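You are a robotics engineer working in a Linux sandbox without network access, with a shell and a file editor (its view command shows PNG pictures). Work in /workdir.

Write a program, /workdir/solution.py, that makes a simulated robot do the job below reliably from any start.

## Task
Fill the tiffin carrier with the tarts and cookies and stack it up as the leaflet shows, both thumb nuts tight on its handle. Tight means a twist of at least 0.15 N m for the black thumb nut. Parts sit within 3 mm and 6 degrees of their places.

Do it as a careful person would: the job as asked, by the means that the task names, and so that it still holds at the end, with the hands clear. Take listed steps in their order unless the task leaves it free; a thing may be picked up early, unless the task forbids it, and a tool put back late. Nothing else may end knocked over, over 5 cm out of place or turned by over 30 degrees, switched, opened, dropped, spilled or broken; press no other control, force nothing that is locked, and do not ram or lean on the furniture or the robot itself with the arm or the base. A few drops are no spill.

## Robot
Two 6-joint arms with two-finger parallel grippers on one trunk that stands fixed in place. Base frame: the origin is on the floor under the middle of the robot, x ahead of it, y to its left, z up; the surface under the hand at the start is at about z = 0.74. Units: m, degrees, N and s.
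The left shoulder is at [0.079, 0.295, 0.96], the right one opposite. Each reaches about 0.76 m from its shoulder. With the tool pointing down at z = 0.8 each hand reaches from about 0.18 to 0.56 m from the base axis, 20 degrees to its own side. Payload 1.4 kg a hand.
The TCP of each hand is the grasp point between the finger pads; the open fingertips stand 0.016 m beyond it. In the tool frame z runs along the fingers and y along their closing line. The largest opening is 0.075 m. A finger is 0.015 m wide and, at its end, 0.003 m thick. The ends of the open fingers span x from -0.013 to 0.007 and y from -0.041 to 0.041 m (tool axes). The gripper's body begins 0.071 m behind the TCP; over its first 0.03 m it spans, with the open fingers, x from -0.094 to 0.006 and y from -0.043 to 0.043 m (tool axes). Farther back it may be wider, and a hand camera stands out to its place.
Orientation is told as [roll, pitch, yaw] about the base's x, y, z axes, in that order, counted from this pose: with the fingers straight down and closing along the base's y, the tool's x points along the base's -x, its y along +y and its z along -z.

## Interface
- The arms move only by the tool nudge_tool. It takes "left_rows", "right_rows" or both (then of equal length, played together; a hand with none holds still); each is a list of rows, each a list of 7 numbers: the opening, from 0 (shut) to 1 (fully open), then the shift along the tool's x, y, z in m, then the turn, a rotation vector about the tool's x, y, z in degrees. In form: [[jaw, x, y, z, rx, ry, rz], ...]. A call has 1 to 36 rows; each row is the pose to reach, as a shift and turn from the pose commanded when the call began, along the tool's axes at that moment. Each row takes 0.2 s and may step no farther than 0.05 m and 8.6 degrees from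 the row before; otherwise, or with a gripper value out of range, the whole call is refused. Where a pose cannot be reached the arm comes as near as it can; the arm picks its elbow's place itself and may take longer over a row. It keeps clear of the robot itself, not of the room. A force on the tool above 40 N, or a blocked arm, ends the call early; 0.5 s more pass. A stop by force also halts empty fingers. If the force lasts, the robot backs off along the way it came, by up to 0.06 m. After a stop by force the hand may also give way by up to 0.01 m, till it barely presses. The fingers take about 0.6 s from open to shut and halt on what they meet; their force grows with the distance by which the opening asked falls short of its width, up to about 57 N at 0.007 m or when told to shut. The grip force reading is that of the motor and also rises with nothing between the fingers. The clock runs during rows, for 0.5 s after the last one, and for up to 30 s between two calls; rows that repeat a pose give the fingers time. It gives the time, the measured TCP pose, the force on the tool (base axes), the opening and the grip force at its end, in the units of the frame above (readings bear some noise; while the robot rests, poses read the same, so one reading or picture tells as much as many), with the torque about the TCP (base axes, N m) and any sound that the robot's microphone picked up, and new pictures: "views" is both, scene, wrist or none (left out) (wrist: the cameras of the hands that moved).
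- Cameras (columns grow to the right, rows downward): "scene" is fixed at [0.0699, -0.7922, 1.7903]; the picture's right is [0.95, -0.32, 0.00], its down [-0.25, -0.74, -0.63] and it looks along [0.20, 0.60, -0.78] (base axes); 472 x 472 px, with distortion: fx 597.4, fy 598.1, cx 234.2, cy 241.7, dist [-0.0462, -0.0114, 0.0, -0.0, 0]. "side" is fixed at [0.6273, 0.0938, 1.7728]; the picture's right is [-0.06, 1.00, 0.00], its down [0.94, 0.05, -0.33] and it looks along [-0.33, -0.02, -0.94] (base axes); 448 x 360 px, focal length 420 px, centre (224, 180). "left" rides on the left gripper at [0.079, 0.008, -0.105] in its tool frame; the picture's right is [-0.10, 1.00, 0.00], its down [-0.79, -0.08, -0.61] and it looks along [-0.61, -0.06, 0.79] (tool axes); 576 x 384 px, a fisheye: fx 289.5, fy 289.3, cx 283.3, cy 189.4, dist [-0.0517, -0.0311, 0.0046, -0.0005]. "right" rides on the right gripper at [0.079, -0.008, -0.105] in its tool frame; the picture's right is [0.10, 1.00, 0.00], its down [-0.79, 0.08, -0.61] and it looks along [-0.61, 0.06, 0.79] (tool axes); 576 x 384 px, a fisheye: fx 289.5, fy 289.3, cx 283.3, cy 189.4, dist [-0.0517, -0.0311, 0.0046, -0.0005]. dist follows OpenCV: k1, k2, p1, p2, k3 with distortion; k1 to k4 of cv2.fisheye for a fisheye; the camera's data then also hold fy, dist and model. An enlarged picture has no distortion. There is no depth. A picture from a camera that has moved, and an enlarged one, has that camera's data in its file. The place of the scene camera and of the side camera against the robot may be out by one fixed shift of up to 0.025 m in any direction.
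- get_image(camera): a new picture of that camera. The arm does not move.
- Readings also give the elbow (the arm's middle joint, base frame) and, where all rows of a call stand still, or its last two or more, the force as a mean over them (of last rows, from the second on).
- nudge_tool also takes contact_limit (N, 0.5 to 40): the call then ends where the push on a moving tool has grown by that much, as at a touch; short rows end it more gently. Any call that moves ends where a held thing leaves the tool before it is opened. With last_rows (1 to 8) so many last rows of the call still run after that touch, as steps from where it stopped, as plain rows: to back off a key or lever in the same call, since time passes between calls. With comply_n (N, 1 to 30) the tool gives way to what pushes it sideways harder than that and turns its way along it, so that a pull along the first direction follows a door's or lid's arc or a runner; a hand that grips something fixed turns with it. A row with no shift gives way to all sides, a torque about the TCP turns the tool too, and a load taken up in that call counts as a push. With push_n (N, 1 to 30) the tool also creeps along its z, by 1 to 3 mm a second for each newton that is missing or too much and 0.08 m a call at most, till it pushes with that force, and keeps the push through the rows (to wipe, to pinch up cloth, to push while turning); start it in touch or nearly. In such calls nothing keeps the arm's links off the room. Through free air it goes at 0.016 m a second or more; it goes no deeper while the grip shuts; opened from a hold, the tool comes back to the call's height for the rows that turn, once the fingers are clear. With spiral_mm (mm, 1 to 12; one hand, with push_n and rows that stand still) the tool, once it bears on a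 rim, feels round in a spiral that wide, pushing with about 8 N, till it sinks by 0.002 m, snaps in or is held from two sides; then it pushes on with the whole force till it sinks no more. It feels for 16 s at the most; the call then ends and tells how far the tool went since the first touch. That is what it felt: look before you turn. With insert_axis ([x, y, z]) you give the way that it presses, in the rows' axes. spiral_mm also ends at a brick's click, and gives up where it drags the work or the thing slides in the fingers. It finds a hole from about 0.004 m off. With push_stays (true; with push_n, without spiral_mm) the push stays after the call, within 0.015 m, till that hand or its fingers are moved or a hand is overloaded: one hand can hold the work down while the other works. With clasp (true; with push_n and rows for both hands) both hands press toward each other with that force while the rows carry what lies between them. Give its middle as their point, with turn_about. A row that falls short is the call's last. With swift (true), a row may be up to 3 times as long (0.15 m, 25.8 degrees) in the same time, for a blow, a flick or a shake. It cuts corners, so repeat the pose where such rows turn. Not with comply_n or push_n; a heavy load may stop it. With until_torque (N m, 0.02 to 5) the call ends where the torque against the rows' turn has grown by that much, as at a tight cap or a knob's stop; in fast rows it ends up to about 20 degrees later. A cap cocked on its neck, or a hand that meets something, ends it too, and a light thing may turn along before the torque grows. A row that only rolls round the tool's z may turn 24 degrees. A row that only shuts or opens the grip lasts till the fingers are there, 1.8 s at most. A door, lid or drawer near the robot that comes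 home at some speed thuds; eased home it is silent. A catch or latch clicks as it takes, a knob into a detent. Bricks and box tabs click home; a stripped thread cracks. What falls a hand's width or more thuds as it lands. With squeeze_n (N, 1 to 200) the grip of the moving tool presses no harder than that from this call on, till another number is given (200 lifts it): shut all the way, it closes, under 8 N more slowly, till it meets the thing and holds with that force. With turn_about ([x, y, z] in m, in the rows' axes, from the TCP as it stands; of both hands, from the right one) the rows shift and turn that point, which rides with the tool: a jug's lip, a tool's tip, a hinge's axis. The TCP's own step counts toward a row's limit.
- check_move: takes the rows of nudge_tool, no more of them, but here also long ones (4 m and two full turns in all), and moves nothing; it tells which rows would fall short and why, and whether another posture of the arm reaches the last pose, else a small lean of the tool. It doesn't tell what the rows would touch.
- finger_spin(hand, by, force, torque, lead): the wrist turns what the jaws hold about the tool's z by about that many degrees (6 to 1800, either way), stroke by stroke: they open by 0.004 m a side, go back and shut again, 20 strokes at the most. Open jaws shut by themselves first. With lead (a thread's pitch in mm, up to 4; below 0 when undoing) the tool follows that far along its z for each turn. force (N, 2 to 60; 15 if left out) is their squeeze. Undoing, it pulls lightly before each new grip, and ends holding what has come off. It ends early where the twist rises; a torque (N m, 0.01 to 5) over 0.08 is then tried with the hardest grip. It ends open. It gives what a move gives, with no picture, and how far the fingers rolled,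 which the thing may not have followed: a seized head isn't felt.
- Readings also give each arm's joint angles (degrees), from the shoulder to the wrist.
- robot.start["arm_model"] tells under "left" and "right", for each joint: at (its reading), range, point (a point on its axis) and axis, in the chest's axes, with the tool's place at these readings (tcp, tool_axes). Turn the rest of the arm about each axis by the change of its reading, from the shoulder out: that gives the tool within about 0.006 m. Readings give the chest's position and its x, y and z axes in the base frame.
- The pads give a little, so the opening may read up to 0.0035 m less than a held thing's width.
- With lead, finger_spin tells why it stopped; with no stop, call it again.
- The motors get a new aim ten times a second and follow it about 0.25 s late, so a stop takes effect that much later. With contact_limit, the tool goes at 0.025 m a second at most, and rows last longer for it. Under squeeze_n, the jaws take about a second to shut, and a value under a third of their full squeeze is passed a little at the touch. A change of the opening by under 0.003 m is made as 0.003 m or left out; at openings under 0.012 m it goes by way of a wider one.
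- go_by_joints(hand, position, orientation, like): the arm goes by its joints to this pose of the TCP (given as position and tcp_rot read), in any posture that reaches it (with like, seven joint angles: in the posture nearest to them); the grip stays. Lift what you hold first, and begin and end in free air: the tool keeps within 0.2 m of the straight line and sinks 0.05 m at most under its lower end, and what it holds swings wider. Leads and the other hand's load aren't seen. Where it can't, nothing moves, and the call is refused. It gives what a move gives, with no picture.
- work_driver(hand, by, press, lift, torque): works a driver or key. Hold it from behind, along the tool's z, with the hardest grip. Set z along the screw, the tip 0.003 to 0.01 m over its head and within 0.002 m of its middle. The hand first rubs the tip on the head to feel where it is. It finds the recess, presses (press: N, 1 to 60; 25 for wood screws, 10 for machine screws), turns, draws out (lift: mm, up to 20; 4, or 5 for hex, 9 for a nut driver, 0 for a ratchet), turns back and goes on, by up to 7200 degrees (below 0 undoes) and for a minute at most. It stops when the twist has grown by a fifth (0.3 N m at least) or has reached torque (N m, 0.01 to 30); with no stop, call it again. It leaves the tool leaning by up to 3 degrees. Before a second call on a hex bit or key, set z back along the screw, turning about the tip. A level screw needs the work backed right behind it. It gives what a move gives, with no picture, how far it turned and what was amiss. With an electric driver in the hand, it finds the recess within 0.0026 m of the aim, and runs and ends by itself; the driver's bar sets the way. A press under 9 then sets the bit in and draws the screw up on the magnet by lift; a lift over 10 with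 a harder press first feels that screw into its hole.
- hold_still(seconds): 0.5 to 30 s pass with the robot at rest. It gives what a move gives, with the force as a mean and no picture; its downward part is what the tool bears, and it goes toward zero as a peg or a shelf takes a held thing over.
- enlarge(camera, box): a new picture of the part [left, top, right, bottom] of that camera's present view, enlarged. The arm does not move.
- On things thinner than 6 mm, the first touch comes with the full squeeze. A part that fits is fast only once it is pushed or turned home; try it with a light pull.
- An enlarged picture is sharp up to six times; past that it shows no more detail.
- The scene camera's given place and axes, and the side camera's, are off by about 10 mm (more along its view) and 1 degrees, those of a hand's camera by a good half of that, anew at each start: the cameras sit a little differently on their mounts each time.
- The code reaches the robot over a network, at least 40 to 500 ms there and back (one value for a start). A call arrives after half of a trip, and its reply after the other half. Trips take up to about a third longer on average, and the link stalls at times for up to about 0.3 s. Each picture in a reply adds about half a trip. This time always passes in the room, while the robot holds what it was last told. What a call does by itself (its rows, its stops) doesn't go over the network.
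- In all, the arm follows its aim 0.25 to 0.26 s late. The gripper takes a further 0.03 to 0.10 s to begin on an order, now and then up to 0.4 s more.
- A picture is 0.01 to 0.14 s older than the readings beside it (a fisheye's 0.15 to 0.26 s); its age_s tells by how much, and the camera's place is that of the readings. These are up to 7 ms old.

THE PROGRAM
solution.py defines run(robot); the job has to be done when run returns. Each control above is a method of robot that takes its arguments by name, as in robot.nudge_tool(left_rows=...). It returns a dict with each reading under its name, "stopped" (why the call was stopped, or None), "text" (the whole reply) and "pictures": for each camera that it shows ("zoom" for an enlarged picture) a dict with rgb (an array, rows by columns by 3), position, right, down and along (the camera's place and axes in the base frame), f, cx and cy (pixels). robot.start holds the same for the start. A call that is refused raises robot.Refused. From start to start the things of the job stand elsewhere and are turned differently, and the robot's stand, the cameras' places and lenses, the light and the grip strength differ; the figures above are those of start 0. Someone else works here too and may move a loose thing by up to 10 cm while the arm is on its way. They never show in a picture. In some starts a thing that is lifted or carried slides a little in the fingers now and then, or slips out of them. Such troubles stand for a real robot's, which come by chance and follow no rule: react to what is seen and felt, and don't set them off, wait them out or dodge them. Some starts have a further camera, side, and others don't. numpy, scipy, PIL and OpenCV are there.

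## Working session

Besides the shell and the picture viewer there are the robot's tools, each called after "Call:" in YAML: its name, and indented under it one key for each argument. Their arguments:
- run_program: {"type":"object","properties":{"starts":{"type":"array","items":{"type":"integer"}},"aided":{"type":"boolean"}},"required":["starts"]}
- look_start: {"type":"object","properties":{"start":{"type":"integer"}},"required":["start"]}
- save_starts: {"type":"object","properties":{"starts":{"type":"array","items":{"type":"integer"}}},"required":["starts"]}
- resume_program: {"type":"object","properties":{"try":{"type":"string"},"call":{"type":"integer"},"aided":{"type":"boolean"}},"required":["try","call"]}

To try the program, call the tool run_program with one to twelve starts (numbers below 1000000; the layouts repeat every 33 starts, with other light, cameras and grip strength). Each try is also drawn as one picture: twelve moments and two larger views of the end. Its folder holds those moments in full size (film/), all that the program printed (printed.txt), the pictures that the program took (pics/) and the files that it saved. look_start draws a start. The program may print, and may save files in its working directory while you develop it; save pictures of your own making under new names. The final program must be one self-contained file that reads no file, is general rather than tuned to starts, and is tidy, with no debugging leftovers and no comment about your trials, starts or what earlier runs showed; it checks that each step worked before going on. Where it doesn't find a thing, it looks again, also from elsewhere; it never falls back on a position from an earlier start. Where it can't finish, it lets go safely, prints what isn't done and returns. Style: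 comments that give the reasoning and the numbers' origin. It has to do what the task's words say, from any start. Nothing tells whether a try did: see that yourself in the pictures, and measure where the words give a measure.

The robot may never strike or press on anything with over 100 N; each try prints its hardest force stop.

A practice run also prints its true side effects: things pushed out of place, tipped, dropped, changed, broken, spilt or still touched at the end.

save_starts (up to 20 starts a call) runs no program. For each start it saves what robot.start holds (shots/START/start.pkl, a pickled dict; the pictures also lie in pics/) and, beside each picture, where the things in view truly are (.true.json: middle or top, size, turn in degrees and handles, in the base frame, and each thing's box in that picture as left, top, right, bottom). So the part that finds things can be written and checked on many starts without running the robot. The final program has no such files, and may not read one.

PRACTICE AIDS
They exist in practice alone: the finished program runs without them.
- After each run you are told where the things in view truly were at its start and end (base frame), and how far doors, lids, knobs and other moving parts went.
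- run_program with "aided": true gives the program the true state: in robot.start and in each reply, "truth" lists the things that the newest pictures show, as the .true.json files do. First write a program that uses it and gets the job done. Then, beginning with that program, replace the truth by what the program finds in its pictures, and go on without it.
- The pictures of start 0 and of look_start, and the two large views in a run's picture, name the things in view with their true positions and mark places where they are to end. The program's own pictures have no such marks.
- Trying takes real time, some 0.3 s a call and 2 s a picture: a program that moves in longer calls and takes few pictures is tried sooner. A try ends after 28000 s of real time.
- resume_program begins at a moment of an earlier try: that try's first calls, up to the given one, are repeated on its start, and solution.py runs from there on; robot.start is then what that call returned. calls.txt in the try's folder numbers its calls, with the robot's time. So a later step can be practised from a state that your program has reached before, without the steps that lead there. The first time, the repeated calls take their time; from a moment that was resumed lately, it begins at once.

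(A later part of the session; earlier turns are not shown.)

```bash
cd /workdir && cat src/e_grasp.py src/g_room.py
```

```text
# ---------------------------------------------------------------------------------------------
# Grasps, and how well an arm can make them.
# ---------------------------------------------------------------------------------------------
class Grasp:
    """The tool's pose in a part's frame, with the pads' point depth (mm) behind the tips at point (mm)."""

    def __init__(self, point, yaw, tilt, depth, width, spare, roll=0.0, cost=0.0):
        self.T = tool(np.array(point) * MM, yaw, tilt, roll) @ shift(z=depth * MM - TIP[2])
        self.width, self.opening = width * MM, min(OPEN, (width + spare) * MM)
        self.cost = cost + ((tilt - 20) / 45) ** 2 + (roll / 20) ** 2  # at 20 degrees the fingers stand slimmest


TILTS = (0, 10, 20, 30, 40, 47)  # at 50 degrees the camera is down on the table
GRASPS = {
    # A tier is pinched by a divider, clear of the crossing one, with the tips' lower corner 2 mm over the floor.
    "tier": [Grasp(turn(z=yaw)[:3, :3] @ [along, 0, 6 + 5.5 * math.sin(math.radians(tilt))], yaw, tilt, 0, 3, 16)
             for yaw in (0, 90) for tilt in TILTS for along in (-15, 19) if along < 0 or tilt >= 20],
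    "lid": [Grasp((0, 0, 19.5), yaw, tilt, 5, 19.6, 16) for yaw in range(0, 180, 15) for tilt in TILTS],
    "handle": [Grasp((0, 0, 47), 90, tilt, 8, 57.6, 16) for tilt in TILTS]
              + [Grasp((0, 0, 49.5), 0, tilt, 7, 18, 16, cost=0.5) for tilt in TILTS],
    "nut": [Grasp((0, 0, 11.5), 0, tilt, 4, 23.2, 14) for tilt in TILTS],
    # A pastry is held by the rim of its cup. The cup's wall leans by 8 degrees, so the hand may, too.
    "pastry": [Grasp((0, 0, 13.4), 0, tilt, 4.5, 29.2, 12, roll) for tilt in (-10, *TILTS) for roll in (-8, 0, 8)],
}
ROUND = np.array([turn(z=yaw) for yaw in range(0, 360, 15)])
SYMMETRIES = {"base": ROUND[::12], "tier": ROUND[::12], "lid": ROUND[::12], "handle": ROUND[::12], "nut": ROUND, "pastry": ROUND}


def near_balls(balls, point, reach=0.27):
    return balls[(norm(balls[:, :3] - point) < reach) & (balls[:, 2] + balls[:, 3] > point[2] - 0.03)]


def best_pose(arm, poses, opening, balls, lift, floor=TABLE):
    """The cheapest of these tool poses and its cost, which grows as room and reach run out."""
    hand, angles = Gripper.at(opening), arm.angles_for(poses)
    margin = np.minimum(arm.margin(poses), arm.margin(raised(poses, lift)))
    costs = (np.maximum(16 - margin, 0) / 12) ** 2 + ((angles[:, 4] - 90) / 45) ** 2 + (angles[:, 5] / 130) ** 2
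    costs[(margin < 0) | (hand.lowest(poses) < floor + 2 * MM)] = np.inf
    best = np.inf, None
    for i in np.argsort(costs):
        if costs[i] >= best[0]:
            break
        room = hand.clearance(poses[i], balls)
        cost = costs[i] + (max(7 * MM - room, 0) / (2.5 * MM)) ** 2
        if room > -MM and cost < best[0]:
            best = cost, poses[i]
    return best


# ---------------------------------------------------------------------------------------------
# What stands where, and the ways through it.
# ---------------------------------------------------------------------------------------------
# The robot's own body, as check_move keeps clear of it: a beam that ends at x = 0.165 and z = 0.85, and a
# column under each shoulder.
BODY = np.concatenate([np.c_[centres, np.full(len(centres), radius)] for centres, radius in (
    (grid([0.155], span(0.55, 0.012), np.arange(0.75, 0.845, 0.015)), 0.01),
    (grid(np.arange(0.03, 0.15, 0.02), span(0.56, 0.02), [0.835]), 0.015),
    (grid([0.06], [-0.3, 0.3], np.arange(0.85, 1.06, 0.03)), 0.055))])
# Where the left hand looks from (point, yaw, tilt); the right one mirrors it. Together they show each
# place within reach at least twice, over the height of the finished carrier, from postures of all kinds.
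LOOKOUTS = (((0.24, 0.28, 0.96), 0, 0), ((0.25, 0.07, 0.96), -10, 0), ((0.40, 0.10, 0.96), 30, 5), ((0.48, 0.08, 1.0), -40, 25),
            ((0.40, 0.35, 0.96), -60, 0), ((0.48, 0.28, 1.02), 0, 20), ((0.48, 0.36, 0.96), 55, 15))
REST = (0.2, 0.47, 0.97), 50, 0
LARGE = (*TIERS, "lid", "handle")


class Room:
    def __init__(self, robot):
        self.arms = [Arm(robot, side) for side in ("left", "right")]
        self.carrier = None  # the base with all that is stacked on it
        self.filling = []  # the poses, in the carrier's frame, of the pastries in the open tier
        self.loose, self.stacked = [], []
        self.clutter = np.zeros((0, 4))

    def other(self, arm):
        return self.arms[1 - self.arms.index(arm)]

    def things(self, but=None):
        filling = [Thing("filling", "pastry", self.carrier.T @ T) for T in self.filling]
        return [t for t in (*self.loose, self.carrier, *filling) if t and t is not but]

    def balls(self, but=None):
        return np.concatenate([BODY, self.clutter] + [t.balls() for t in self.things(but)])

    @staticmethod
    def own_pose(arm, point, yaw, tilt):
        side = 1 if arm.side == "left" else -1
        return tool(np.multiply(point, [1, side, 1]), yaw * side, tilt)

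    def route(self, arm, goal, load=None):
        """Go to goal: straight up, across by the joints at the least height that is clear, and straight down."""
        start, balls = arm.T, self.balls(load)
        hand = Gripper.at(max(arm.width, arm.opening))
        held = load and inv(start) @ load.T

        def clear(T):
            if hand.lowest(T) < TABLE + 0.02 or hand.clearance(T, near_balls(balls, pos(T))) < 0.012:
                return False
            if not load:
                return True
            there = load.at(T @ held)
            under, own = balls[norm(balls[:, :2] - there.middle[:2]) < load.shape.radius + 0.015], there.balls()
            return (under[:, 2] + under[:, 3]).max(initial=TABLE) + 0.012 < (own[:, 2] - own[:, 3]).min()

        for height in np.arange(min(start[2, 3], goal[2, 3]), 1.1, 0.015):
            up, down = ([arm.within_reach(raised(T, h)) for h in np.arange(0, max(height - T[2, 3], 0) + 0.01, 0.015)]
                        for T in (start, goal))
            a, b = arm.angles_for(up[-1]), arm.angles_for(down[-1])
            across = [arm.pose_at(angles) for angles in np.linspace(a, b, 2 + int(abs(b - a).max() / 2.5))]
            if all(map(clear, across)):
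                break
        else:
            raise Failed("there is no clear way for the %s hand" % arm.side)
        if not arm.follow(up[1:] + across[1:] + down[:0:-1][1:] + [goal], rest=0, shake=True):
            raise Failed("the %s hand was stopped on its way: %s" % (arm.side, arm.reply["stopped"]))
        if load:
            load.T = arm.T @ held

    def park(self, arm):
        rest = self.own_pose(arm, *REST)
        if norm(pos(rest) - pos(arm.T)) > 0.03:
            self.route(arm, rest)

    def tour(self, sway=0.0):
        """A picture from each lookout; sway shifts them all, for another look."""
        pictures = []
        for arm in self.arms:
            self.park(self.other(arm))
            arm.opening = OPEN
            for point, yaw, tilt in LOOKOUTS:
                self.route(arm, arm.within_reach(self.own_pose(arm, np.add(point, [0, 0.04 * sway, 0]), yaw + 20 * sway, tilt)))
                pictures.append((arm, arm.picture()))
        return pictures

    def first_survey(self):
        """Calibrate the cameras and the arms, and find everything."""
        pictures = []
        for sway in (0, 1, -1):
            pictures += self.tour(sway)
            for arm in self.arms:
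                arm.find_mount([picture for owner, picture in pictures if owner is arm])
                arm.set_errors(np.zeros(9))
            views = [arm.view_of(picture, OPEN) for arm, picture in pictures]
            align_views(self.arms, views)
            found = find_things(views, ("base", *LARGE))
            if sum(t.name in ("base", *LARGE) for t in found) == 6:
                break
        sure = [t for t in found if t.doubt < 0.2]
        if not any(t.name == "base" for t in sure):
            raise Failed("the carrier's base is not to be seen")
        adjust(self.arms, views, sure)
        self.carrier = next(t for t in found if t.name == "base")
        self.loose = [t for t in found if t is not self.carrier]
        self.clutter, self.board, self.bare = find_clutter(views, sure)
        return pictures, views
```

```bash
cd /workdir && cat src/f_find.py
```

```text
# ---------------------------------------------------------------------------------------------
# Finding the parts. Nearly all of them are upright drums, so each picture is laid on a grid over
# the table and searched for their outlines: the far half of the top rim and the near half of the foot.
# ---------------------------------------------------------------------------------------------
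CELL = 2 * MM
GRID_X, GRID_Y = np.arange(0.10, 0.86, CELL), np.arange(-0.56, 0.66, CELL)  # a little more than the hands reach
GROUND = grid(GRID_X, GRID_Y).reshape(len(GRID_X), len(GRID_Y), 2)
# Radius, and the heights of the foot and of the rim (mm). A pastry may stand on the table or on the board.
DRUMS = {"tier": [(55, 30, 30)], "disc": [(56, 2, 6)], "small": [(14, 2, 14), (14, 10, 22), (11.6, 6, 16)],
         "eye": [(9, 2, 6)]}


def ground(height):
    return np.dstack([GROUND, np.full(GROUND.shape[:2], TABLE + height)])


def cell_of(points):
    cells = np.round((np.asarray(points)[..., :2] - GROUND[0, 0]) / CELL).astype(int)
    return tuple(np.moveaxis(np.clip(cells, 0, np.array(GROUND.shape[:2]) - 1), -1, 0))


def sees_well(view, points):
    """Shown, and from no more than 55 degrees off the vertical."""
    return view.shows(points) & (unit(view.eye - points)[..., 2] > 0.57)


# Log colour as redness, blueness (both against green) and brightness.
TINT = np.array([[1, 0, 1 / 3], [-1, -1, 1 / 3], [0, 1, 1 / 3]], np.float32)

# The parts' tints against the table, as measured in the hands' pictures.
TINTS = {"green": (-0.21, -0.18, -0.3), "yellow": (0.11, -0.39, -0.2), "pink": (0.28, 0.04, -0.1), "lid": (-0.28, 0.33, -0.1),
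         "pineapple": (0.28, -0.66, -0.3), "chocolate": (0.18, -0.09, -0.7), "cashew": (0.33, -0.42, -0.3), "nut": (0.01, 0.01, -0.9)}
TIERS, PASTRIES = ("green", "yellow", "pink"), ("pineapple", "chocolate", "cashew")


def find_table_tint(arm, views):
    """Colours are judged against the bare table, which fills most of the middle of the room's picture."""
    points = ground(0)[::5, ::5].reshape(-1, 3)
    points = points[(abs(points[:, :2] - [0.5, 0.05]) < [0.2, 0.3]).all(1)]
    tints = np.concatenate([v.sample(v.log, v.project(points))[sees_well(v, points)] for v in views if v.arm is arm]) @ TINT
    usual = norm(tints[:, :2] - np.median(tints[:, :2], 0)) < 0.1
    arm.table_tint = np.median(tints[usual], 0)


def tint_at(view, points):
    return view.sample(view.log, view.project(points)) @ TINT - view.arm.table_tint


def tint_of(views, points):
    """The middling tint of these points in the views that show them, or None."""
    tints = np.concatenate([tint_at(v, points)[sees_well(v, points)] for v in views])
    return np.median(tints, 0) if len(tints) >= len(points) / 3 else None


def ring(xy, radius, height, count=24):
    a = np.arange(count) * 2 * np.pi / count
    return np.c_[xy[0] + radius * np.cos(a), xy[1] + radius * np.sin(a), np.full(count, TABLE + height)]


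def ground_edges(view, height):
    """For 8 directions across an edge, how clearly each cell lies on one at this height; and where that is seen."""
    points = ground(height)
    pixels, seen = view.project(points), sees_well(view, points)
    per_x, per_y = (d[seen] for d in np.gradient(pixels, axis=(0, 1)))
    column, row = np.round(pixels[seen]).astype(int).T
    maps, edges = view.edge_map(1.0), np.zeros((8, *seen.shape), np.float32)
    for k in range(8):
        tangent = per_y * math.cos(k * np.pi / 8) - per_x * math.sin(k * np.pi / 8)
        edges[k][seen] = maps[np.round(np.arctan2(tangent[:, 0], -tangent[:, 1]) * 8 / np.pi).astype(int) % 8, row, column]
    return edges, seen.astype(np.float32)


def drum_scores(view):
    """For each family of drums and each cell: how much of such an outline shows there, and how much could."""
    levels = {z: ground_edges(view, z * MM) for z in {z for drums in DRUMS.values() for drum in drums for z in drum[1:]}}
    scores = {}
    for family, drums in DRUMS.items():
        found = []
        for radius, foot, rim in drums:
            count = 16 if radius < 20 else 48
            total = seen = 0
            for a in np.arange(count) * 2 * np.pi / count:
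                out = np.array([math.cos(a), math.sin(a)])
                far, k = (GROUND - view.eye[:2]) @ out > 0, round(a * 8 / np.pi) % 8
                slide = tuple(np.round(-out * radius * MM / CELL).astype(int))
                total += np.where(far, np.roll(levels[rim][0][k], slide, (0, 1)), np.roll(levels[foot][0][k], slide, (0, 1))) / count
                seen += np.roll(levels[rim][1], slide, (0, 1)) / count
            found.append(total)
        scores[family] = np.max(found, 0), seen
    return scores


def peaks(score, apart, least):
    """The places and heights of a map's summits, the highest first."""
    score, found = score.copy(), []
    while score.max() > least and len(found) < 60:
        i, j = np.unravel_index(score.argmax(), score.shape)
        found.append((GROUND[i, j], score[i, j]))
        cv2.circle(score, (int(j), int(i)), round(apart / CELL), 0, -1)
    return found


def coloured_parts(views, scores, least):
    """Where the tiers and the lid are: for each, the best outline of its size that has its hue all round."""
    found = {}
    for family, names, radius, height in (("tier", TIERS, 54.5, 22), ("disc", ["lid"], 42, 4)):
        for xy, _ in peaks(scores[family], 60 * MM, least):
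            points = ring(xy, radius * MM, height * MM)
            tints = np.concatenate([tint_at(v, points)[sees_well(v, points), :2] for v in views])
            for name in names:
                alike = (unit(tints) @ unit(np.array(TINTS[name][:2])) > 0.95) & (norm(tints) > 0.1)
                if alike.sum() > 0.5 * max(len(tints), len(points)):
                    found.setdefault(name, xy)
    return found


# How far the joints' readings (degrees) and the tool's place are off as a rule; the wrist is the worst.
ERROR_SPREAD = np.array([1.0, 1.0, 1.0, 3.5, 2.5, 2.5, 4 * MM, 4 * MM, 4 * MM])


def camera_motion(view):
    """How the camera moves (six numbers) with each of its arm's nine errors, these in units of their spread."""
    arm, errors, columns = view.arm, view.arm.errors, []
    for change in np.diag(ERROR_SPREAD) / 100:
        arm.set_errors(errors + change)
        columns.append(gap(view.T, arm.pose_at(view.angles) @ arm.mount) * 100)
    arm.set_errors(errors)
    return np.array(columns).T


def set_errors(arms, views, errors):
    for arm, own in zip(arms, errors.reshape(-1, 9)):
        arm.set_errors(own * ERROR_SPREAD)
    for view in views:
        view.T = view.arm.pose_at(view.angles) @ view.arm.mount


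def landmarks(view):
    """Rows of pixel, height and kind for the drums that this one view shows beyond doubt."""
    scores = {family: total / np.maximum(seen, 0.85) for family, (total, seen) in drum_scores(view).items()}
    rows = []
    for name, xy in coloured_parts([view], scores, 0.42).items():
        rows.append((*xy, TABLE + (4 if name == "lid" else 30) * MM, 1 + list(TINTS).index(name)))
        scores["small"][norm(GROUND - xy) < 85 * MM] = 0
    rows += [(*xy, TABLE + 11 * MM, 0) for xy, _ in peaks(scores["small"], 24 * MM, 0.6)]
    rows = np.array(rows).reshape(-1, 4)
    return np.c_[view.project(rows[:, :3]), rows[:, 2:]]


def align_views(arms, views):
    """Find the arms' errors as those with which all views put the landmarks in the same places."""
    for arm in arms:
        find_table_tint(arm, views)
    marks = [landmarks(view) for view in views]
    owner = np.concatenate([np.full(len(m), k) for k, m in enumerate(marks)])
    kind = np.concatenate(marks)[:, 3]
    pairs = (owner[:, None] != owner) & (kind[:, None] == kind)
    side = np.array([arms.index(views[k].arm) for k in owner])

    def places():
        points, motions = [], []
        for view, m in zip(views, marks):
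            P, way, motion = view.on_level(m[:, :2], m[:, 2:3]), view.rays(m[:, :2]), camera_motion(view).T
            d = motion[:, :3] + np.cross(np.radians(motion[:, 3:]), (P - view.eye)[:, None])
            d = d[..., :2] - d[..., 2:] * (way[:, :2] / way[:, 2:])[:, None]  # back along the ray to its level
            points.append(P[:, :2])
            motions.append(np.kron(np.eye(2)[arms.index(view.arm)], d.transpose(0, 2, 1)))
        return np.concatenate(points), np.concatenate(motions)

    def anneal(P, J, base, errors, allowed, widths):
        """Near landmarks are taken for the same one, ever more strictly, and drawn together."""
        for width in widths:
            now = P + J @ (errors - base)
            near = np.exp(-0.5 * (norm(now[:, None] - now) / width) ** 2) * allowed
            i, j = np.nonzero(near > 0.02)
            weight = np.sqrt(near[i, j] / (near.sum(1)[i] + 1))[:, None] / (0.5 * width + MM)
            A, b = ((J[i] - J[j]) * weight[..., None]).reshape(-1, 18), ((now[j] - now[i]) * weight).ravel()
            errors = errors + np.linalg.solve(A.T @ A + np.eye(18), A.T @ b - errors)
        return near.sum() - errors @ errors / 2, errors

    errors, (P, J) = np.zeros(18), places()
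    for k in range(2):
        starts = [errors + np.kron(np.eye(2)[k], [0, 0, 0, a, b, 0, 0, 0, 0]) for a in span(1.5, 0.75) for b in span(1.5, 1.5)]
        own = pairs & (side[:, None] == k) & (side == k)
        errors[9 * k:9 * k + 9] = max((anneal(P, J, 0, e, own, np.geomspace(18, 5, 10) * MM) for e in starts),
                                      key=lambda found: found[0])[1][9 * k:9 * k + 9]
    for widths in (np.geomspace(14, 5, 10), np.full(5, 4.0)):
        set_errors(arms, views, errors)
        matches, errors = anneal(*places(), errors, errors, pairs, widths * MM)
    set_errors(arms, views, errors)
    return matches




def adjust(arms, views, things):
    """Refine the arms' errors and the things' places together, on all the edges in all the views."""
    rest = 18 + 6 * len(things)
    outlines = [(n, k, outline) for n, thing in enumerate(things) for view, outline in thing.outlines(good_views(thing, views))
                for k in [views.index(view)]]
    # Tall parts stand level on the table. A pastry may be on the board or lean on it. Each view has a little play of its own.
    loose = [[50 * MM, 50 * MM, *((5 * MM, 5, 5) if t.kind == "pastry" else (0.1 * MM, 0.05, 0.05)), 20] for t in things]
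    spread = np.r_[np.ones(18), np.ravel(loose), np.tile([0.7 * MM] * 3 + [0.15] * 3, len(views))]
    x = np.zeros(len(spread))
    x[:18] = np.concatenate([arm.errors / ERROR_SPREAD for arm in arms])
    first = [thing.T for thing in things]
    for reach in (4, 4, 3, 3, 2.5, 2, 2, 1.5):
        H, g = np.diag(1 / spread ** 2), -x / spread ** 2
        motions = [camera_motion(view) for view in views]
        for n, k, outline in outlines:
            thing, view = things[n], views[k]
            A, b, _ = edge_equations(view, thing.T, outline, pos(thing.T), reach * MM)
            lever = np.cross(np.eye(3), pos(thing.T) - view.eye).T * math.radians(1)
            own = -np.c_[A[:, :3], A[:, 3:] + A[:, :3] @ lever]  # the camera's move is the thing's, reversed
            A = np.c_[own @ motions[k], A, own]
            columns = np.r_[9 * arms.index(view.arm) + np.arange(9), 18 + 6 * n + np.arange(6), rest + 6 * k + np.arange(6)]
            H[np.ix_(columns, columns)] += A.T @ A / 4
            g[columns] += A.T @ b / 4
        x += np.linalg.solve(H, g)
        set_errors(arms, views, x[:18])
        for view, d in zip(views, x[rest:].reshape(-1, 6)):
            view.T = nudged(view.T, d)
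        for thing, T, d in zip(things, first, x[18:rest].reshape(-1, 6)):
            thing.T = nudged(T, d)


def good_views(thing, views, most=14):
    corners = thing.corners()
    shown = [(sees_well(v, corners).mean() / norm(v.eye - thing.middle), v) for v in views if sees_well(v, corners).mean() > 0.4]
    return [v for _, v in sorted(shown, key=lambda s: -s[0])[:most]]


def standing(name, kind, xy, views, yaws=range(0, 180, 15), slack=4 * MM):
    """The part that stands on the table near xy, turned the way that suits its edges best, and its score."""
    steps = grid(span(slack, 2 * MM), span(slack, 2 * MM), [0], [0], [0], span(7.5, 2.5))
    best = Thing(name, kind, flat([*xy, TABLE])), 0.0
    for yaw in yaws:
        thing = Thing(name, kind, flat([*xy, TABLE], yaw))
        for d, score in search(thing.T, thing.outlines(good_views(thing, views, 4)), pos(thing.T), steps, 1.2 * MM, keep=1):
            if score > best[1]:
                best = thing.at(nudged(thing.T, d)), score
    return best


def share(views, height, test):
    """For each cell, the share of the views in which its tint at this height passes the test."""
    points = ground(height)
    seen = np.array([sees_well(v, points) for v in views])
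    return (np.array([test(tint_at(v, points)) for v in views]) & seen).sum(0) / np.maximum(seen.sum(0), 1).astype(np.float32)


def disc(radius):
    return cv2.getStructuringElement(cv2.MORPH_ELLIPSE, (2 * round(radius / CELL) + 1,) * 2)


def is_grey(tint):
    """The bare table, in light or shade, and steel."""
    return (norm(tint[..., :2]) < 0.09) & (tint[..., 2] > -0.55)


def is_wood(tint):
    return (tint[..., 0] > 0.12) & (tint[..., 1] < -0.6 * tint[..., 0]) & (tint[..., 1] > -2 * tint[..., 0])


def find_handles(views, eye_scores, free):
    """The handle has two eyes 132 mm apart and, between them and 50 mm up, a grip of brown wood."""
    brown = share(views, 50 * MM, lambda tint: tint[..., 0] > 0.1)
    brown = cv2.blur(cv2.morphologyEx(brown, cv2.MORPH_TOPHAT, disc(20 * MM)), (5, 5))  # wide stretches of wood drop out
    eye_scores = cv2.dilate(eye_scores, disc(CELL))
    yaws = np.arange(0, 180, 3)
    slides = np.round(np.c_[np.cos(np.radians(yaws)), np.sin(np.radians(yaws))] * ROD_X / CELL).astype(int)
    pairs = np.array([np.roll(eye_scores, d, (0, 1)) * np.roll(eye_scores, -d, (0, 1)) for d in slides])
    return [standing("handle", "handle", xy, views, [yaws[pairs.argmax(0)[cell_of(xy)]]])
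            for xy, _ in peaks(np.sqrt(pairs.max(0)) * brown * free, 20 * MM, 0.1)[:12]]


def top_tint(views, xy):
    return tint_of(views, np.r_[ring(xy, 9 * MM, 14 * MM), ring(xy, 4 * MM, 14 * MM, 8)])


def footprint(things, grow):
    mask = np.zeros(GROUND.shape[:2], np.uint8)
    for thing in things:
        cv2.fillConvexPoly(mask, cv2.convexHull(np.stack(cell_of(thing.balls())[::-1], -1).astype(np.int32)), 1)
    return cv2.dilate(mask, disc(grow)) > 0


def find_things(views, wanted, known=()):
    """The parts that these aligned views show on the table: the wanted large ones, and all small ones."""
    each = [drum_scores(view) for view in views]
    scores = {f: sum(s[f][0] * s[f][1] for s in each) / (sum(s[f][1] ** 2 for s in each) + 0.2) for f in DRUMS}
    for family in scores:
        scores[family][footprint(known, 3 * MM)] = 0
    things = [standing(name, "lid" if name == "lid" else "tier", xy, views)[0]
              for name, xy in coloured_parts(views, scores, 0.3).items() if name in wanted]
    # The true base and handle score about 0.48, their best look-alikes about 0.3.
    if "base" in wanted:
        steel = cv2.blur(share(views, BASE_HEIGHT, is_grey), (30, 30)) > 0.8
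        places = peaks(scores["disc"] * steel * ~footprint(things, 0), 50 * MM, 0.2)[:6]
        things += best_of([standing("base", "base", xy, views) for xy, _ in places], 0.36)
    if "handle" in wanted:
        things += best_of(find_handles(views, scores["eye"], ~footprint([*things, *known], 0)), 0.36)
    # A small part stands by itself on the table or the board, unlike a print on a carton or a label.
    floor = share(views, 0, lambda tint: is_grey(tint) | is_wood(tint))
    solid = np.concatenate([t.balls() for t in (*things, *known)] + [np.zeros((1, 4))])
    for xy, score in peaks(scores["small"], 22 * MM, 0.48):
        tint = top_tint(views, xy)
        alone = floor[cell_of(ring(xy, 26 * MM, 0))].mean() > 0.5 and (norm(solid[:, :2] - xy) - solid[:, 3]).min() > 8 * MM
        if tint is not None and alone and not is_grey(tint):
            misfit, name = min((norm((tint - TINTS[n]) * [1, 1, 0.25]), n) for n in (*PASTRIES, "nut"))
            things.append(Thing(name, "nut" if name == "nut" else "pastry", flat([*xy, TABLE + (0 if name == "nut" else 3 * MM)])))
            things[-1].doubt = misfit + max(0.65 - score, 0)
    return things


def best_of(scored, least):
    return [thing for thing, score in sorted(scored, key=lambda s: -s[1])[:1] if score > least]


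def columns(mask, height, ball):
    """Balls over the top and the sides of a prism with this footprint."""
    step = round(1.5 * ball / CELL)
    inner = cv2.erode(mask.astype(np.uint8), disc(ball))
    side = GROUND[(inner > cv2.erode(inner, disc(CELL)))][::2]
    rows = [np.c_[xy, np.full((len(xy), 2), [TABLE + z, ball])]
            for xy, z in [(GROUND[::step, ::step][inner[::step, ::step] > 0], height - ball)]
            + [(side, z) for z in np.arange(height - ball, 0, -1.5 * ball)]]
    return np.concatenate(rows)


def find_clutter(views, things):
    """Balls that fill the board and whatever else stands about, and the cells where the table is bare."""
    own = footprint(things, 12 * MM)
    wood = cv2.morphologyEx((share(views, BOARD_HEIGHT, is_wood) > 0.5).astype(np.uint8), cv2.MORPH_OPEN, disc(25 * MM))
    pieces, labels = cv2.connectedComponents(wood)
    board = np.zeros_like(wood)
    for label in range(1, pieces):
        cells = np.argwhere(labels == label)
        if norm(GROUND[tuple(cells.T)].mean(0) - np.mean([pos(t.T)[:2] for t in things if t.kind == "pastry"], 0)) < 0.2:
            cv2.fillConvexPoly(board, cv2.boxPoints(cv2.minAreaRect(cells[:, ::-1].astype(np.float32))).round().astype(np.int32), 1)
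    # The dark label printer, 70 mm high with a white label on it, is the only tall thing among the parts.
    open_table = ~footprint(things, 30 * MM) & (GROUND[..., 0] > 0.27)  # nearer, the views may show the robot's dark stand

    def dark(tint):
        mask = (tint[..., 2] < -0.55) & (tint[..., 0] < 0.03) & open_table
        return cv2.morphologyEx(mask.astype(np.uint8), cv2.MORPH_CLOSE, disc(45 * MM)) > 0

    tall = cv2.morphologyEx(((share(views, 40 * MM, dark) > 0.7) & ~own).astype(np.uint8), cv2.MORPH_OPEN, disc(25 * MM))
    # Between the parts' own places there is surely table, and neither its edge nor the leaflet.
    between = np.zeros_like(wood)
    cv2.fillConvexPoly(between, cv2.convexHull(np.array([cell_of(pos(t.T))[::-1] for t in things], np.int32)), 1)
    bare = (between > 0) & (cv2.dilate(board | tall, disc(35 * MM)) == 0)
    return np.r_[columns(board, BOARD_HEIGHT, 4 * MM), columns(tall, 70 * MM, 6 * MM)], board > 0, bare


def resting(thing, floor):
    """The thing, let down or raised till it touches this floor."""
    balls = thing.balls()
    return thing.at(raised(thing.T, floor - (balls[:, 2] - balls[:, 3]).min()))


# Circles on a small part (radius, z, and the surface's normal there, outward and upward) and each
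# kind's hue on them: its underside, its wall, the rim of its top and the middle of its top.
PATCHES = (7, 0, 0, -1), (13.9, 7, 1, -0.14), (11, 19, 0.4, 1), (1.5, 20.3, 0, 1)
HUES = {"pineapple": ((0.15, -0.9), (0.15, -0.9), (0.24, -0.64), (0.6, -0.75)), "chocolate": ((0.27, -0.11),) * 4,
        "cashew": ((0.85, -0.03), (0.85, -0.03), (0.36, -0.49), (0.36, -0.49)), "nut": ((0.0, 0.0),) * 4}


def likeness(thing, views):
    """How unlike its best name the thing's colours are (0 is a match, 0.5 another colour), and that name."""
    a = np.arange(32) * np.pi / 16
    out, misfits = np.c_[np.cos(a), np.sin(a), 0 * a], {name: [] for name in HUES if (name == "nut") == (thing.kind == "nut")}
    scale = thing.shape.high / SHAPES["pastry"].high
    for k, (radius, z, outward, upward) in enumerate(PATCHES):
        points, normals = apply(thing.T, (radius * out + z * UP) * scale * MM), unit(outward * out + upward * UP) @ thing.T[:3, :3].T
        hues = np.concatenate([tint_at(v, points)[v.shows(points) & (dot(normals, unit(v.eye - points)) > 0.3), :2] for v in views])
        for name in misfits if len(hues) > 3 else ():
            misfits[name].append(norm(np.median(hues, 0) - HUES[name][k]) / (norm(HUES[name][k]) + 0.3))
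    return min((np.mean(found or 1.0), name) for name, found in misfits.items())


def examine(thing, views, floor, others=()):
    """How a small part near thing's place lies: upright, leaning, on its side or upside down.

    Gives the part as seen, a score (0.6 for a true part, under 0.3 for anything else) and its lead over any other way up.
    """
    tries, middle = [], thing.middle
    steps = grid(span(12 * MM, MM), span(12 * MM, MM), span(4 * MM, 4 * MM), [0], [0], [0])
    for tilt, ways in ((0, 1), (26, 8), (82, 16), (155, 6), (180, 1)):
        for yaw in np.arange(ways) * 360 / ways:
            guess = resting(thing.at(flat(middle, yaw) @ turn(y=tilt) @ shift(*-thing.shape.middle)), floor)
            for d, score in search(guess.T, guess.outlines(views, others), middle, steps, 0.7 * MM, keep=1):
                guess = guess.at(nudged(guess.T, d))
                tries.append((score + (tilt in (0, 180)) - 0.3 * likeness(guess, views)[0], guess))
    fits = []
    for _, guess in sorted(tries, key=lambda t: -t[0])[:9]:
        guess.T, support = fit(guess, views, [4 * MM] * 3 + [8] * 3, others)
        misfit, guess.name = likeness(guess, views)
        fits.append((support - 0.6 * misfit, guess))
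    score, best = max(fits, key=lambda f: f[0])
    return best, score, score - max([s for s, other in fits if other.T[:3, 2] @ best.T[:3, 2] < 0.8], default=0.0)
```

```bash
cd /workdir && cat dev/hook0.py dev/s0.py dev/x4.py
```

```text
# ---- development only ----
import pickle, time
np.set_printoptions(suppress=True, linewidth=200, precision=2)
class Spy:
    def __init__(s, robot, start=None, n=0):
        s.robot = robot; s.start = start or robot.start; s.Refused = robot.Refused; s.n = n
    def __getattr__(s, name):
        if name.startswith('__') or name == 'robot': raise AttributeError(name)
        def f(**kw):
            r = getattr(s.robot, name)(**kw); s.n += 1
            odd = [l for l in r['text'].split('\n') if l and not l.startswith(('t:', 'left_', 'right_', 'chest ', 'left joints allow', 'right joints allow', 'stops so far'))]
            if odd and name not in ('enlarge', 'get_image'): print('  [%d %s] %s' % (s.n, name, ' | '.join(odd)[:400]))
            return r
        return f
SHOTS = []
def overlay(view, things, name, others=True):
    im = view.rgb.copy()
    im[view.blocked > 0] = im[view.blocked > 0] * 0.7 + np.array([0, 0, 60])
    for k, t in enumerate(things):
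        X = apply(t.T, t.outline(view, [o for o in things if o is not t and others], spacing=4)[0])
        for a in view.project(X): cv2.circle(im, tuple(np.round(a * 16).astype(int)), 13, [(0, 255, 0), (255, 0, 255), (0, 255, 255)][k % 3], -1, cv2.LINE_AA, 4)
    cv2.putText(im, name, (4, 14), 0, 0.5, (255, 0, 0), 1, cv2.LINE_AA)
    cv2.imwrite('o_%s.jpg' % name, im[..., ::-1], [1, 92])
    return im
def d6(A, B):
    d = gap(A, B); return np.r_[d[:3] * 1000, d[3:]]
def p6(T): return np.r_[pos(T) * 1000, Rotation.from_matrix(T[:3, :3]).as_euler('xyz', degrees=True)]
def start0(robot, n=0):
    st = pickle.load(open('/workdir/shots/0/start.pkl', 'rb'))
    spy = Spy(robot, st, n); arms = []
    for side, e, sh, m in (('left', [0.33, -0.27, 0.55, -3.91, 1.08, 0.84], [-15.49, 0.3, 3.99], [0.26, -0.01, 0.07, -2.7, 1.0, 6.0]),
                           ('right', [-0.04, -0.08, 0.41, -0.28, 0.43, -0.35], [-0.39, 1.82, 0.91], [-0.64, -0.38, 0.04, -0.7, 4.9, 3.1])):
        a = Arm(spy, side); a.set_errors(np.r_[e, 0, 0, 0]); a.offset = shift(*np.array(sh) * MM)
        a.mount = nudged(a.told_mount, np.r_[np.array(m[3:]) * MM, m[:3]]); a.take(robot.start); arms.append(a)
    return arms
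def state(a, tag=''):
    r = a.reply; print(tag, 'n', a.robot.n, 'T', p6(a.T @ TOOL_DOWN), 'F', r[a.side + '_ft_force'], 'Tq', r[a.side + '_ft_torque'], 'w', a.width, r[a.side + '_grip_force'])
def box_of(t, grow=0.0):
    return apply(t.T, grid(*zip(t.shape.low - grow, t.shape.high + grow)))
_settle = Arm.settle
def settle(a, T, **k):
    errs = [d6(a.T @ shift(*TIP), T @ shift(*TIP))[:3]]; f = a.follow
    def g(*p, **kk):
        r = f(*p, **kk); errs.append(d6(a.T @ shift(*TIP), T @ shift(*TIP))[:3]); return r
    a.follow = g; _settle(a, T, **k); del a.follow
    if VERBOSE: print('   settle', norm(np.array(errs)).round(1))
Arm.settle = settle; VERBOSE = True
def refit(t, v, spread, others=(), across=.004, deep=.003, yaw=1.5):
    T, s = fit(t, [v], spread, others=others, steps=steps_around(v, t.middle, across, deep, .001, yaw)); print('  fit', t.name, d6(t.T, T), '%.2f' % s); t.T = T
def travel(a, H, z=0.95, **k):
    qa, qb = a.angles_for(raised(a.T, z - a.T[2, 3])), a.angles_for(raised(H, z - H[2, 3]))
    a.follow([a.pose_at(qa + (qb - qa) * k / 8) for k in range(9)] + [H], rest=2)
def pick_tier(L, tier):
    G = turn(z=90) @ tool([-0.014, 0, 0.008], 0, 20) @ shift(*-TIP)
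    best = max((turn(z=a) @ G for a in (0, 180)), key=lambda g: L.margin(tier.T @ g)); print('margin', L.margin(tier.T @ best))
    L.opening = 0.02
    travel(L, raised(tier.T @ best, 0.05))
    v = L.look(box_of(tier)); refit(tier, v, [.005, .005, .005, 1, 1, 3], across=.008, deep=.009, yaw=3)
    P = tier.T @ best
    L.follow([raised(P, 0.012)], pace=0.015); L.settle(raised(P, 0.012), within=.002); L.follow([P], pace=0.01); L.settle(P, within=.001)
    L.grip(0, rows=4); held = inv(L.T) @ tier.T
    L.follow([raised(L.T, 0.04)], pace=0.015, rest=2)
    return held
def thread(L, tier, base, held, level, eye=0.021, tag='', width=0.012):
    rel = max((turn(z=a) for a in (0, 180)), key=lambda g: L.margin(base.T @ shift(z=0.11) @ g @ inv(held)))
    def goal(z): return base.T @ shift(z=z) @ rel @ inv(held)
    over = ROD_TOP - eye
    if L.T[2, 3] < 0.85 or norm(pos(L.T) - pos(goal(over))) > 0.03: travel(L, goal(over + 0.01))
    for k, z in enumerate([over + 0.004, over - 0.015, level + 0.002]):
        tier.T = L.T @ held
        v = L.look(np.r_[box_of(tier), apply(base.T, [[ROD_X, 0, 0.1], [-ROD_X, 0, 0.1]])])
        refit(tier, v, [.003, .003, .003, 3, 3, 3]); refit(base, v, [.004, .004, .004, .7, .7, 1.5], [tier], .005, .006)
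        overlay(v, [tier, base], 'thread%s%d' % (tag, k)); held = inv(L.T) @ tier.T
        print(' rel', p6(inv(base.T @ rel) @ tier.T))
        L.follow([goal(z)], pace=0.008)
        if k != 1: L.settle(goal(z))
        state(L, 'z%d' % k); print('  off', d6(goal(z), L.T))
    L.follow([goal(level - 0.002)], pace=0.004); state(L, 'seated'); print('  off', d6(goal(level), L.T))
    L.grip(width); L.follow([raised(L.T, 0.03), raised(L.T, 0.12)])
    tier.T = base.T @ shift(z=level) @ rel
import pickle, sys, numpy as np, cv2, json, time
exec(open('/workdir/dev/src_all.py').read()) if False else None
import glob
src = ''.join(open(f).read() for f in sorted(glob.glob('/workdir/src/*.py')))
exec(compile(src, 'src', 'exec'))
exec(compile(open('/workdir/dev/hook0.py').read(), 'hook0', 'exec'))
STARTS = [0,2,3,4,5,7,11,12,14,17,22,26]
def truth(i):
    T={}
    for c in ['scene','side','left','right']:
        try:
            for t in json.load(open('/workdir/shots/%d/pics/000_%s.true.json'%(i%33,c)))['things']: T[(t['name'],tuple(t['centre']))]=t
        except FileNotFoundError: pass
    return list(T.values())
def sheet(ims,nc,fn='/tmp/a.png',sc=1):
    if sc!=1: ims=[cv2.resize(i,None,fx=sc,fy=sc,interpolation=cv2.INTER_AREA if sc<1 else cv2.INTER_CUBIC) for i in ims]
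    h=max(i.shape[0] for i in ims); w=max(i.shape[1] for i in ims); nr=-(-len(ims)//nc)
    W=np.zeros((nr*h,nc*w,3),np.uint8)
    for k,i in enumerate(ims): W[k//nc*h:k//nc*h+i.shape[0],k%nc*w:k%nc*w+i.shape[1]]=i if i.ndim==3 else i[...,None]
    cv2.imwrite(fn,W[...,::-1])
class Fake:
    def __init__(s, start): s.start = start
def survey_of(i, run='024'):
    return pickle.load(open('/workdir/runs/%s_start%d/survey.pkl' % (run, i), 'rb'))
def loaded(i, run='024'):
    st, S = survey_of(i, run)
    arms=[Arm(Fake(st), s) for s in ('left','right')]
    for a in arms: a.find_mount([p for q,_,p in S if q==a.side])
    return arms, [arms[s=='right'].view_of(p,OPEN) for s,_,p in S]
def mosaic(views, h=0.0):
    P=ground(h); st=np.array([np.where(sees_well(v,P)[...,None], v.sample(v.rgb, v.project(P)).astype(np.float32), np.nan) for v in views])
    import warnings
    with warnings.catch_warnings():
        warnings.simplefilter('ignore'); return np.ascontiguousarray(np.nan_to_num(np.nanmedian(st,0)).astype(np.uint8))
def aligned(i, run='024'):
    arms,views=loaded(i, run)
    set_errors(arms,views,np.concatenate([e/ERROR_SPREAD for e,m in pickle.load(open('/tmp/cal%d.pkl'%i,'rb'))]))
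    for a in arms: find_table_tint(a,views)
    return arms,views
def close_of(i, run='025'):
    D=pickle.load(open('/workdir/runs/%s_start%d/close.pkl'%(run,i),'rb')); arms={s:Arm(Fake(D['start']),s) for s in('left','right')}
    for a,(e,m,t) in zip(arms.values(),D['cal']): a.set_errors(e); a.mount=m; a.table_tint=t
    return D,arms
BODY = np.r_[np.c_[grid([.155], span(.55, .012), np.arange(.75, .845, .015)), np.full(7 * 93, .01)], np.c_[grid(np.arange(.03, .15, .02), span(.56, .02), [.835]), np.full(6 * 57, .015)]]
class Lab:
    def __init__(s, robot, n=0):
        s.arms = s.L, s.R = start0(robot, n); s.robot = s.L.robot
        names = {'baked pineapple tart': 'pineapple', 'chocolate tart': 'chocolate', 'cashew cookie': 'cashew'}
        import json; T = {}
        for c in ['scene', 'side', 'left', 'right']:
            for t in json.load(open('/workdir/shots/0/pics/000_%s.true.json' % c))['things']: T[t['name'], tuple(t['centre'])] = t
        s.loose = [Thing(names[t['name']], 'pastry', flat([*t['centre'][:2], t['foot_top_z'][0]])) for t in T.values() if t['name'] in names]
        s.loose += [Thing(t['name'].split()[0], 'tier', flat([*t['centre'][:2], TABLE], t['yaw'])) for t in T.values() if 'tier' in t['name']]
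        s.loose += [Thing('lid', 'lid', flat([.4887, .216, TABLE], -14.6)), Thing('handle', 'handle', flat([.339, .042, TABLE], -74)), Thing('nut', 'nut', flat([.254, .055, TABLE])), Thing('nut', 'nut', flat([.566, -.083, TABLE]))]
        s.carrier = Thing('carrier', 'base', flat([.44, .05, TABLE], -90)); s.filling = []; s.k = 0
    def balls(s, but=None):
        return np.concatenate([BODY] + [t.balls() for t in s.loose + [s.carrier] if t is not but] + [moved_balls(s.carrier.T @ r, SHAPES['pastry'].balls) for r in s.filling])
    def route(s, arm, goal, held=None):
        start, balls, hand = arm.T, s.balls(held), Gripper.at(arm.width)
        grip = held and inv(start) @ held.T
        def clear(T):
            if hand.lowest(T) < TABLE + .02 or hand.clearance(T, near_balls(balls, pos(T))) < .012: return False
            if not held: return True
            load = held.at(T @ grip); B = load.balls()
            under = balls[norm(balls[:, :2] - load.middle[:2]) < held.shape.radius + .015]
            return (under[:, 2] + under[:, 3]).max(initial=TABLE) + .012 < (B[:, 2] - B[:, 3]).min()
        for height in np.arange(min(start[2, 3], goal[2, 3]), 1.05, .015):
            up, down = ([arm.within_reach(raised(T, h)) for h in np.arange(0, max(height - T[2, 3], 0) + .01, .015)] for T in (start, goal))
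            a, b = arm.angles_for(up[-1]), arm.angles_for(down[-1])
            across = [arm.pose_at(q) for q in np.linspace(a, b, 2 + int(abs(b - a).max() / 2.5))]
            if all(map(clear, across)): break
        arm.follow(up[1:] + across[1:] + down[::-1][1:-1] + [goal], rest=0, shake=True)
    def fit(s, t, v, spread, others=(), across=.004, deep=.003, yaw=1.5):
        T, sup = fit(t, [v], np.array(spread) * [MM, MM, MM, 1, 1, 1], others=others, steps=steps_around(v, t.middle, across, deep, .001, yaw)); print('  fit', t.name, d6(t.T, T), '%.2f' % sup); t.T = T
    def shot(s, v, things, tag): s.k += 1; overlay(v, things, '%03d_%s' % (s.robot.n, tag))
    def plan(s, t, places, lift, spare):
        B0 = near_balls(s.balls(t), pos(t.T)); B1 = near_balls(s.balls(t), pos(places[0])); S = SYMMETRIES[t.kind]; opts = []
        for arm in s.arms:
            for g in GRASPS[t.kind]:
                c0, P0 = best_pose(arm, t.T @ S @ g.T, g.opening, B0, .05)
                if c0 < 50:
                    c1, P1 = best_pose(arm, np.concatenate([p @ S @ g.T for p in places]), g.width + spare, B1, lift); opts.append((g.cost + c0 + c1, arm, g, P0, P1))
        return min(opts, key=lambda o: o[0])
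    def park(s, arm):
        k = 1 if arm.side == 'left' else -1; P = tool([.2, .47 * k, .97], 50 * k)
        if norm(pos(P) - pos(arm.T)) > .03: s.route(arm, P)
    def pick(s, arm, t, g, P, squeeze):
        s.park([a for a in s.arms if a is not arm][0])
        rel = inv(t.T) @ P; arm.opening = g.opening
        s.route(arm, raised(P, .045)); v = arm.look(box_of(t, .012))
        s.fit(t, v, [5, 5, 2, 1, 1, 3], across=.008, deep=.009, yaw=3 if t.kind not in ('pastry', 'nut') else 0); s.shot(v, [t], 'pick'); P = t.T @ rel
        arm.follow([raised(P, .014)], pace=.015, rest=0, shake=True); arm.settle(raised(P, .014), within=.0015); arm.follow([P], pace=.008); arm.settle(P, within=.001)
        arm.grip(0, rows=4, squeeze_n=squeeze); state(arm, 'gripped'); held = inv(arm.T) @ t.T
        arm.follow([raised(arm.T, .04)], pace=.012); t.T = arm.T @ held; state(arm, 'lifted')
        return held
    def both(s, arm, t, held, tag, spin=3):
        t.T = arm.T @ held
        top = s.carrier.shape.balls[:, :3]; top = apply(s.carrier.T, top[top[:, 2] > (inv(s.carrier.T) @ t.T)[2, 3] - .04])
        v = arm.look(np.r_[box_of(t), top]); rest = [Thing('p', 'pastry', s.carrier.T @ r) for r in s.filling]
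        s.fit(t, v, [2, 2, 2, spin, spin, spin], yaw=0); s.fit(s.carrier, v, [4, 4, 4, .7, .7, 1.5], [t] + rest, .005, .006); s.shot(v, [t, s.carrier], tag)
        print('  rel', p6(inv(s.carrier.T) @ t.T)); return inv(arm.T) @ t.T
    def stack(s, name, level):
        t = [t for t in s.loose if t.name == name][0]; top = ROD_TOP - (.021 if t.kind == 'tier' else 0)
        c, arm, g, P0, P1 = s.plan(t, [s.carrier.T @ shift(z=level)], top + .01 - level, .008); print('==', name, arm.side, c)
        rel = inv(s.carrier.T) @ P1 @ inv(g.T) @ inv(inv(t.T) @ P0 @ inv(g.T)); rel[2, 3] = 0
        held = s.pick(arm, t, g, P0, 200)
        def goal(z): return s.carrier.T @ shift(z=z) @ rel @ inv(held)
        s.route(arm, goal(top + .008), t)
        for k in range(6):
            held = s.both(arm, t, held, 'over'); arm.settle(goal(top + .003), within=.0007)
            z = arm.T[2, 3]; arm.follow([raised(arm.T, -.013)], pace=.003); print('  sank', z - arm.T[2, 3]); 
            if z - arm.T[2, 3] > .008: break
            arm.follow([goal(top + .004)], pace=.004, shake=True)
        held = s.both(arm, t, held, 'in')
        print(arm.follow([goal(level + .002)], pace=.008, contact_limit=12)); state(arm, 'low'); print(d6(goal(level), arm.T))
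        arm.follow([raised(arm.T, goal(level - .003)[2, 3] - arm.T[2, 3])], pace=.004); state(arm, 'seated'); print(d6(goal(level), arm.T))
        arm.grip(g.width + .008); t.T = s.carrier.T @ shift(z=level) @ rel
        arm.follow([raised(arm.T, .04)], pace=.012)
        s.both(arm, t, inv(arm.T) @ t.T, 'after', 1)
        s.loose.remove(t); s.filling = []; s.carrier.shape = Shape(*s.carrier.shape.solids, *[Placed(x, shift(z=level)) for x in t.shape.solids])
    def fill(s, name, level, which, squeeze=3):
        t = [t for t in s.loose if t.name == name][which]
        free = [r for r in [shift(a * .022, b * .022, level + TIER_FLOOR) for a in SIDES for b in SIDES] if all(norm(pos(r) - pos(f)) > .01 for f in s.filling)]
        c, arm, g, P0, P1 = s.plan(t, [s.carrier.T @ raised(r, .003) for r in free], .04, .003); print('==', name, arm.side, c, p6(P1 @ TOOL_DOWN))
        rel = inv(s.carrier.T) @ P1 @ inv(g.T) @ inv(inv(t.T) @ P0 @ inv(g.T))
        held = s.pick(arm, t, g, P0, squeeze)
        def goal(z): return s.carrier.T @ shift(z=z) @ rel @ inv(held)
        s.route(arm, goal(.03), t); held = s.both(arm, t, held, 'over', 6)
        arm.settle(goal(.03), within=.0015); arm.follow([goal(.003)], pace=.008, shake=True); arm.settle(goal(0))
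        held = s.both(arm, t, held, 'low', 4); arm.settle(goal(0), within=.0008); state(arm, 'release')
        arm.grip(arm.width + .005); state(arm, 'open'); arm.follow([raised(arm.T, .04)], pace=.008); t.T = s.carrier.T @ raised(rel, -.003)
        s.both(arm, t, inv(arm.T) @ t.T, 'after', 3); s.loose.remove(t); s.filling.append(inv(s.carrier.T) @ t.T)
    def save(s, tag):
        pickle.dump((s.robot.n, [(t.name, t.kind, t.T) for t in s.loose], s.carrier.T, s.filling), open('s_%s.pkl' % tag, 'wb'))
def load_lab(robot, fn, parts):
    n, loose, T, filling = pickle.load(open(fn, 'rb')); s = Lab(robot, n); s.loose = [Thing(*x) for x in loose]; s.carrier.T = T; s.filling = filling
    s.carrier.shape = Shape(*s.carrier.shape.solids, *[Placed(x, shift(z=z)) for k, z in parts for x in SHAPES[k].solids])
    for a in s.arms: a.opening = min(OPEN, a.width)
    return s
```

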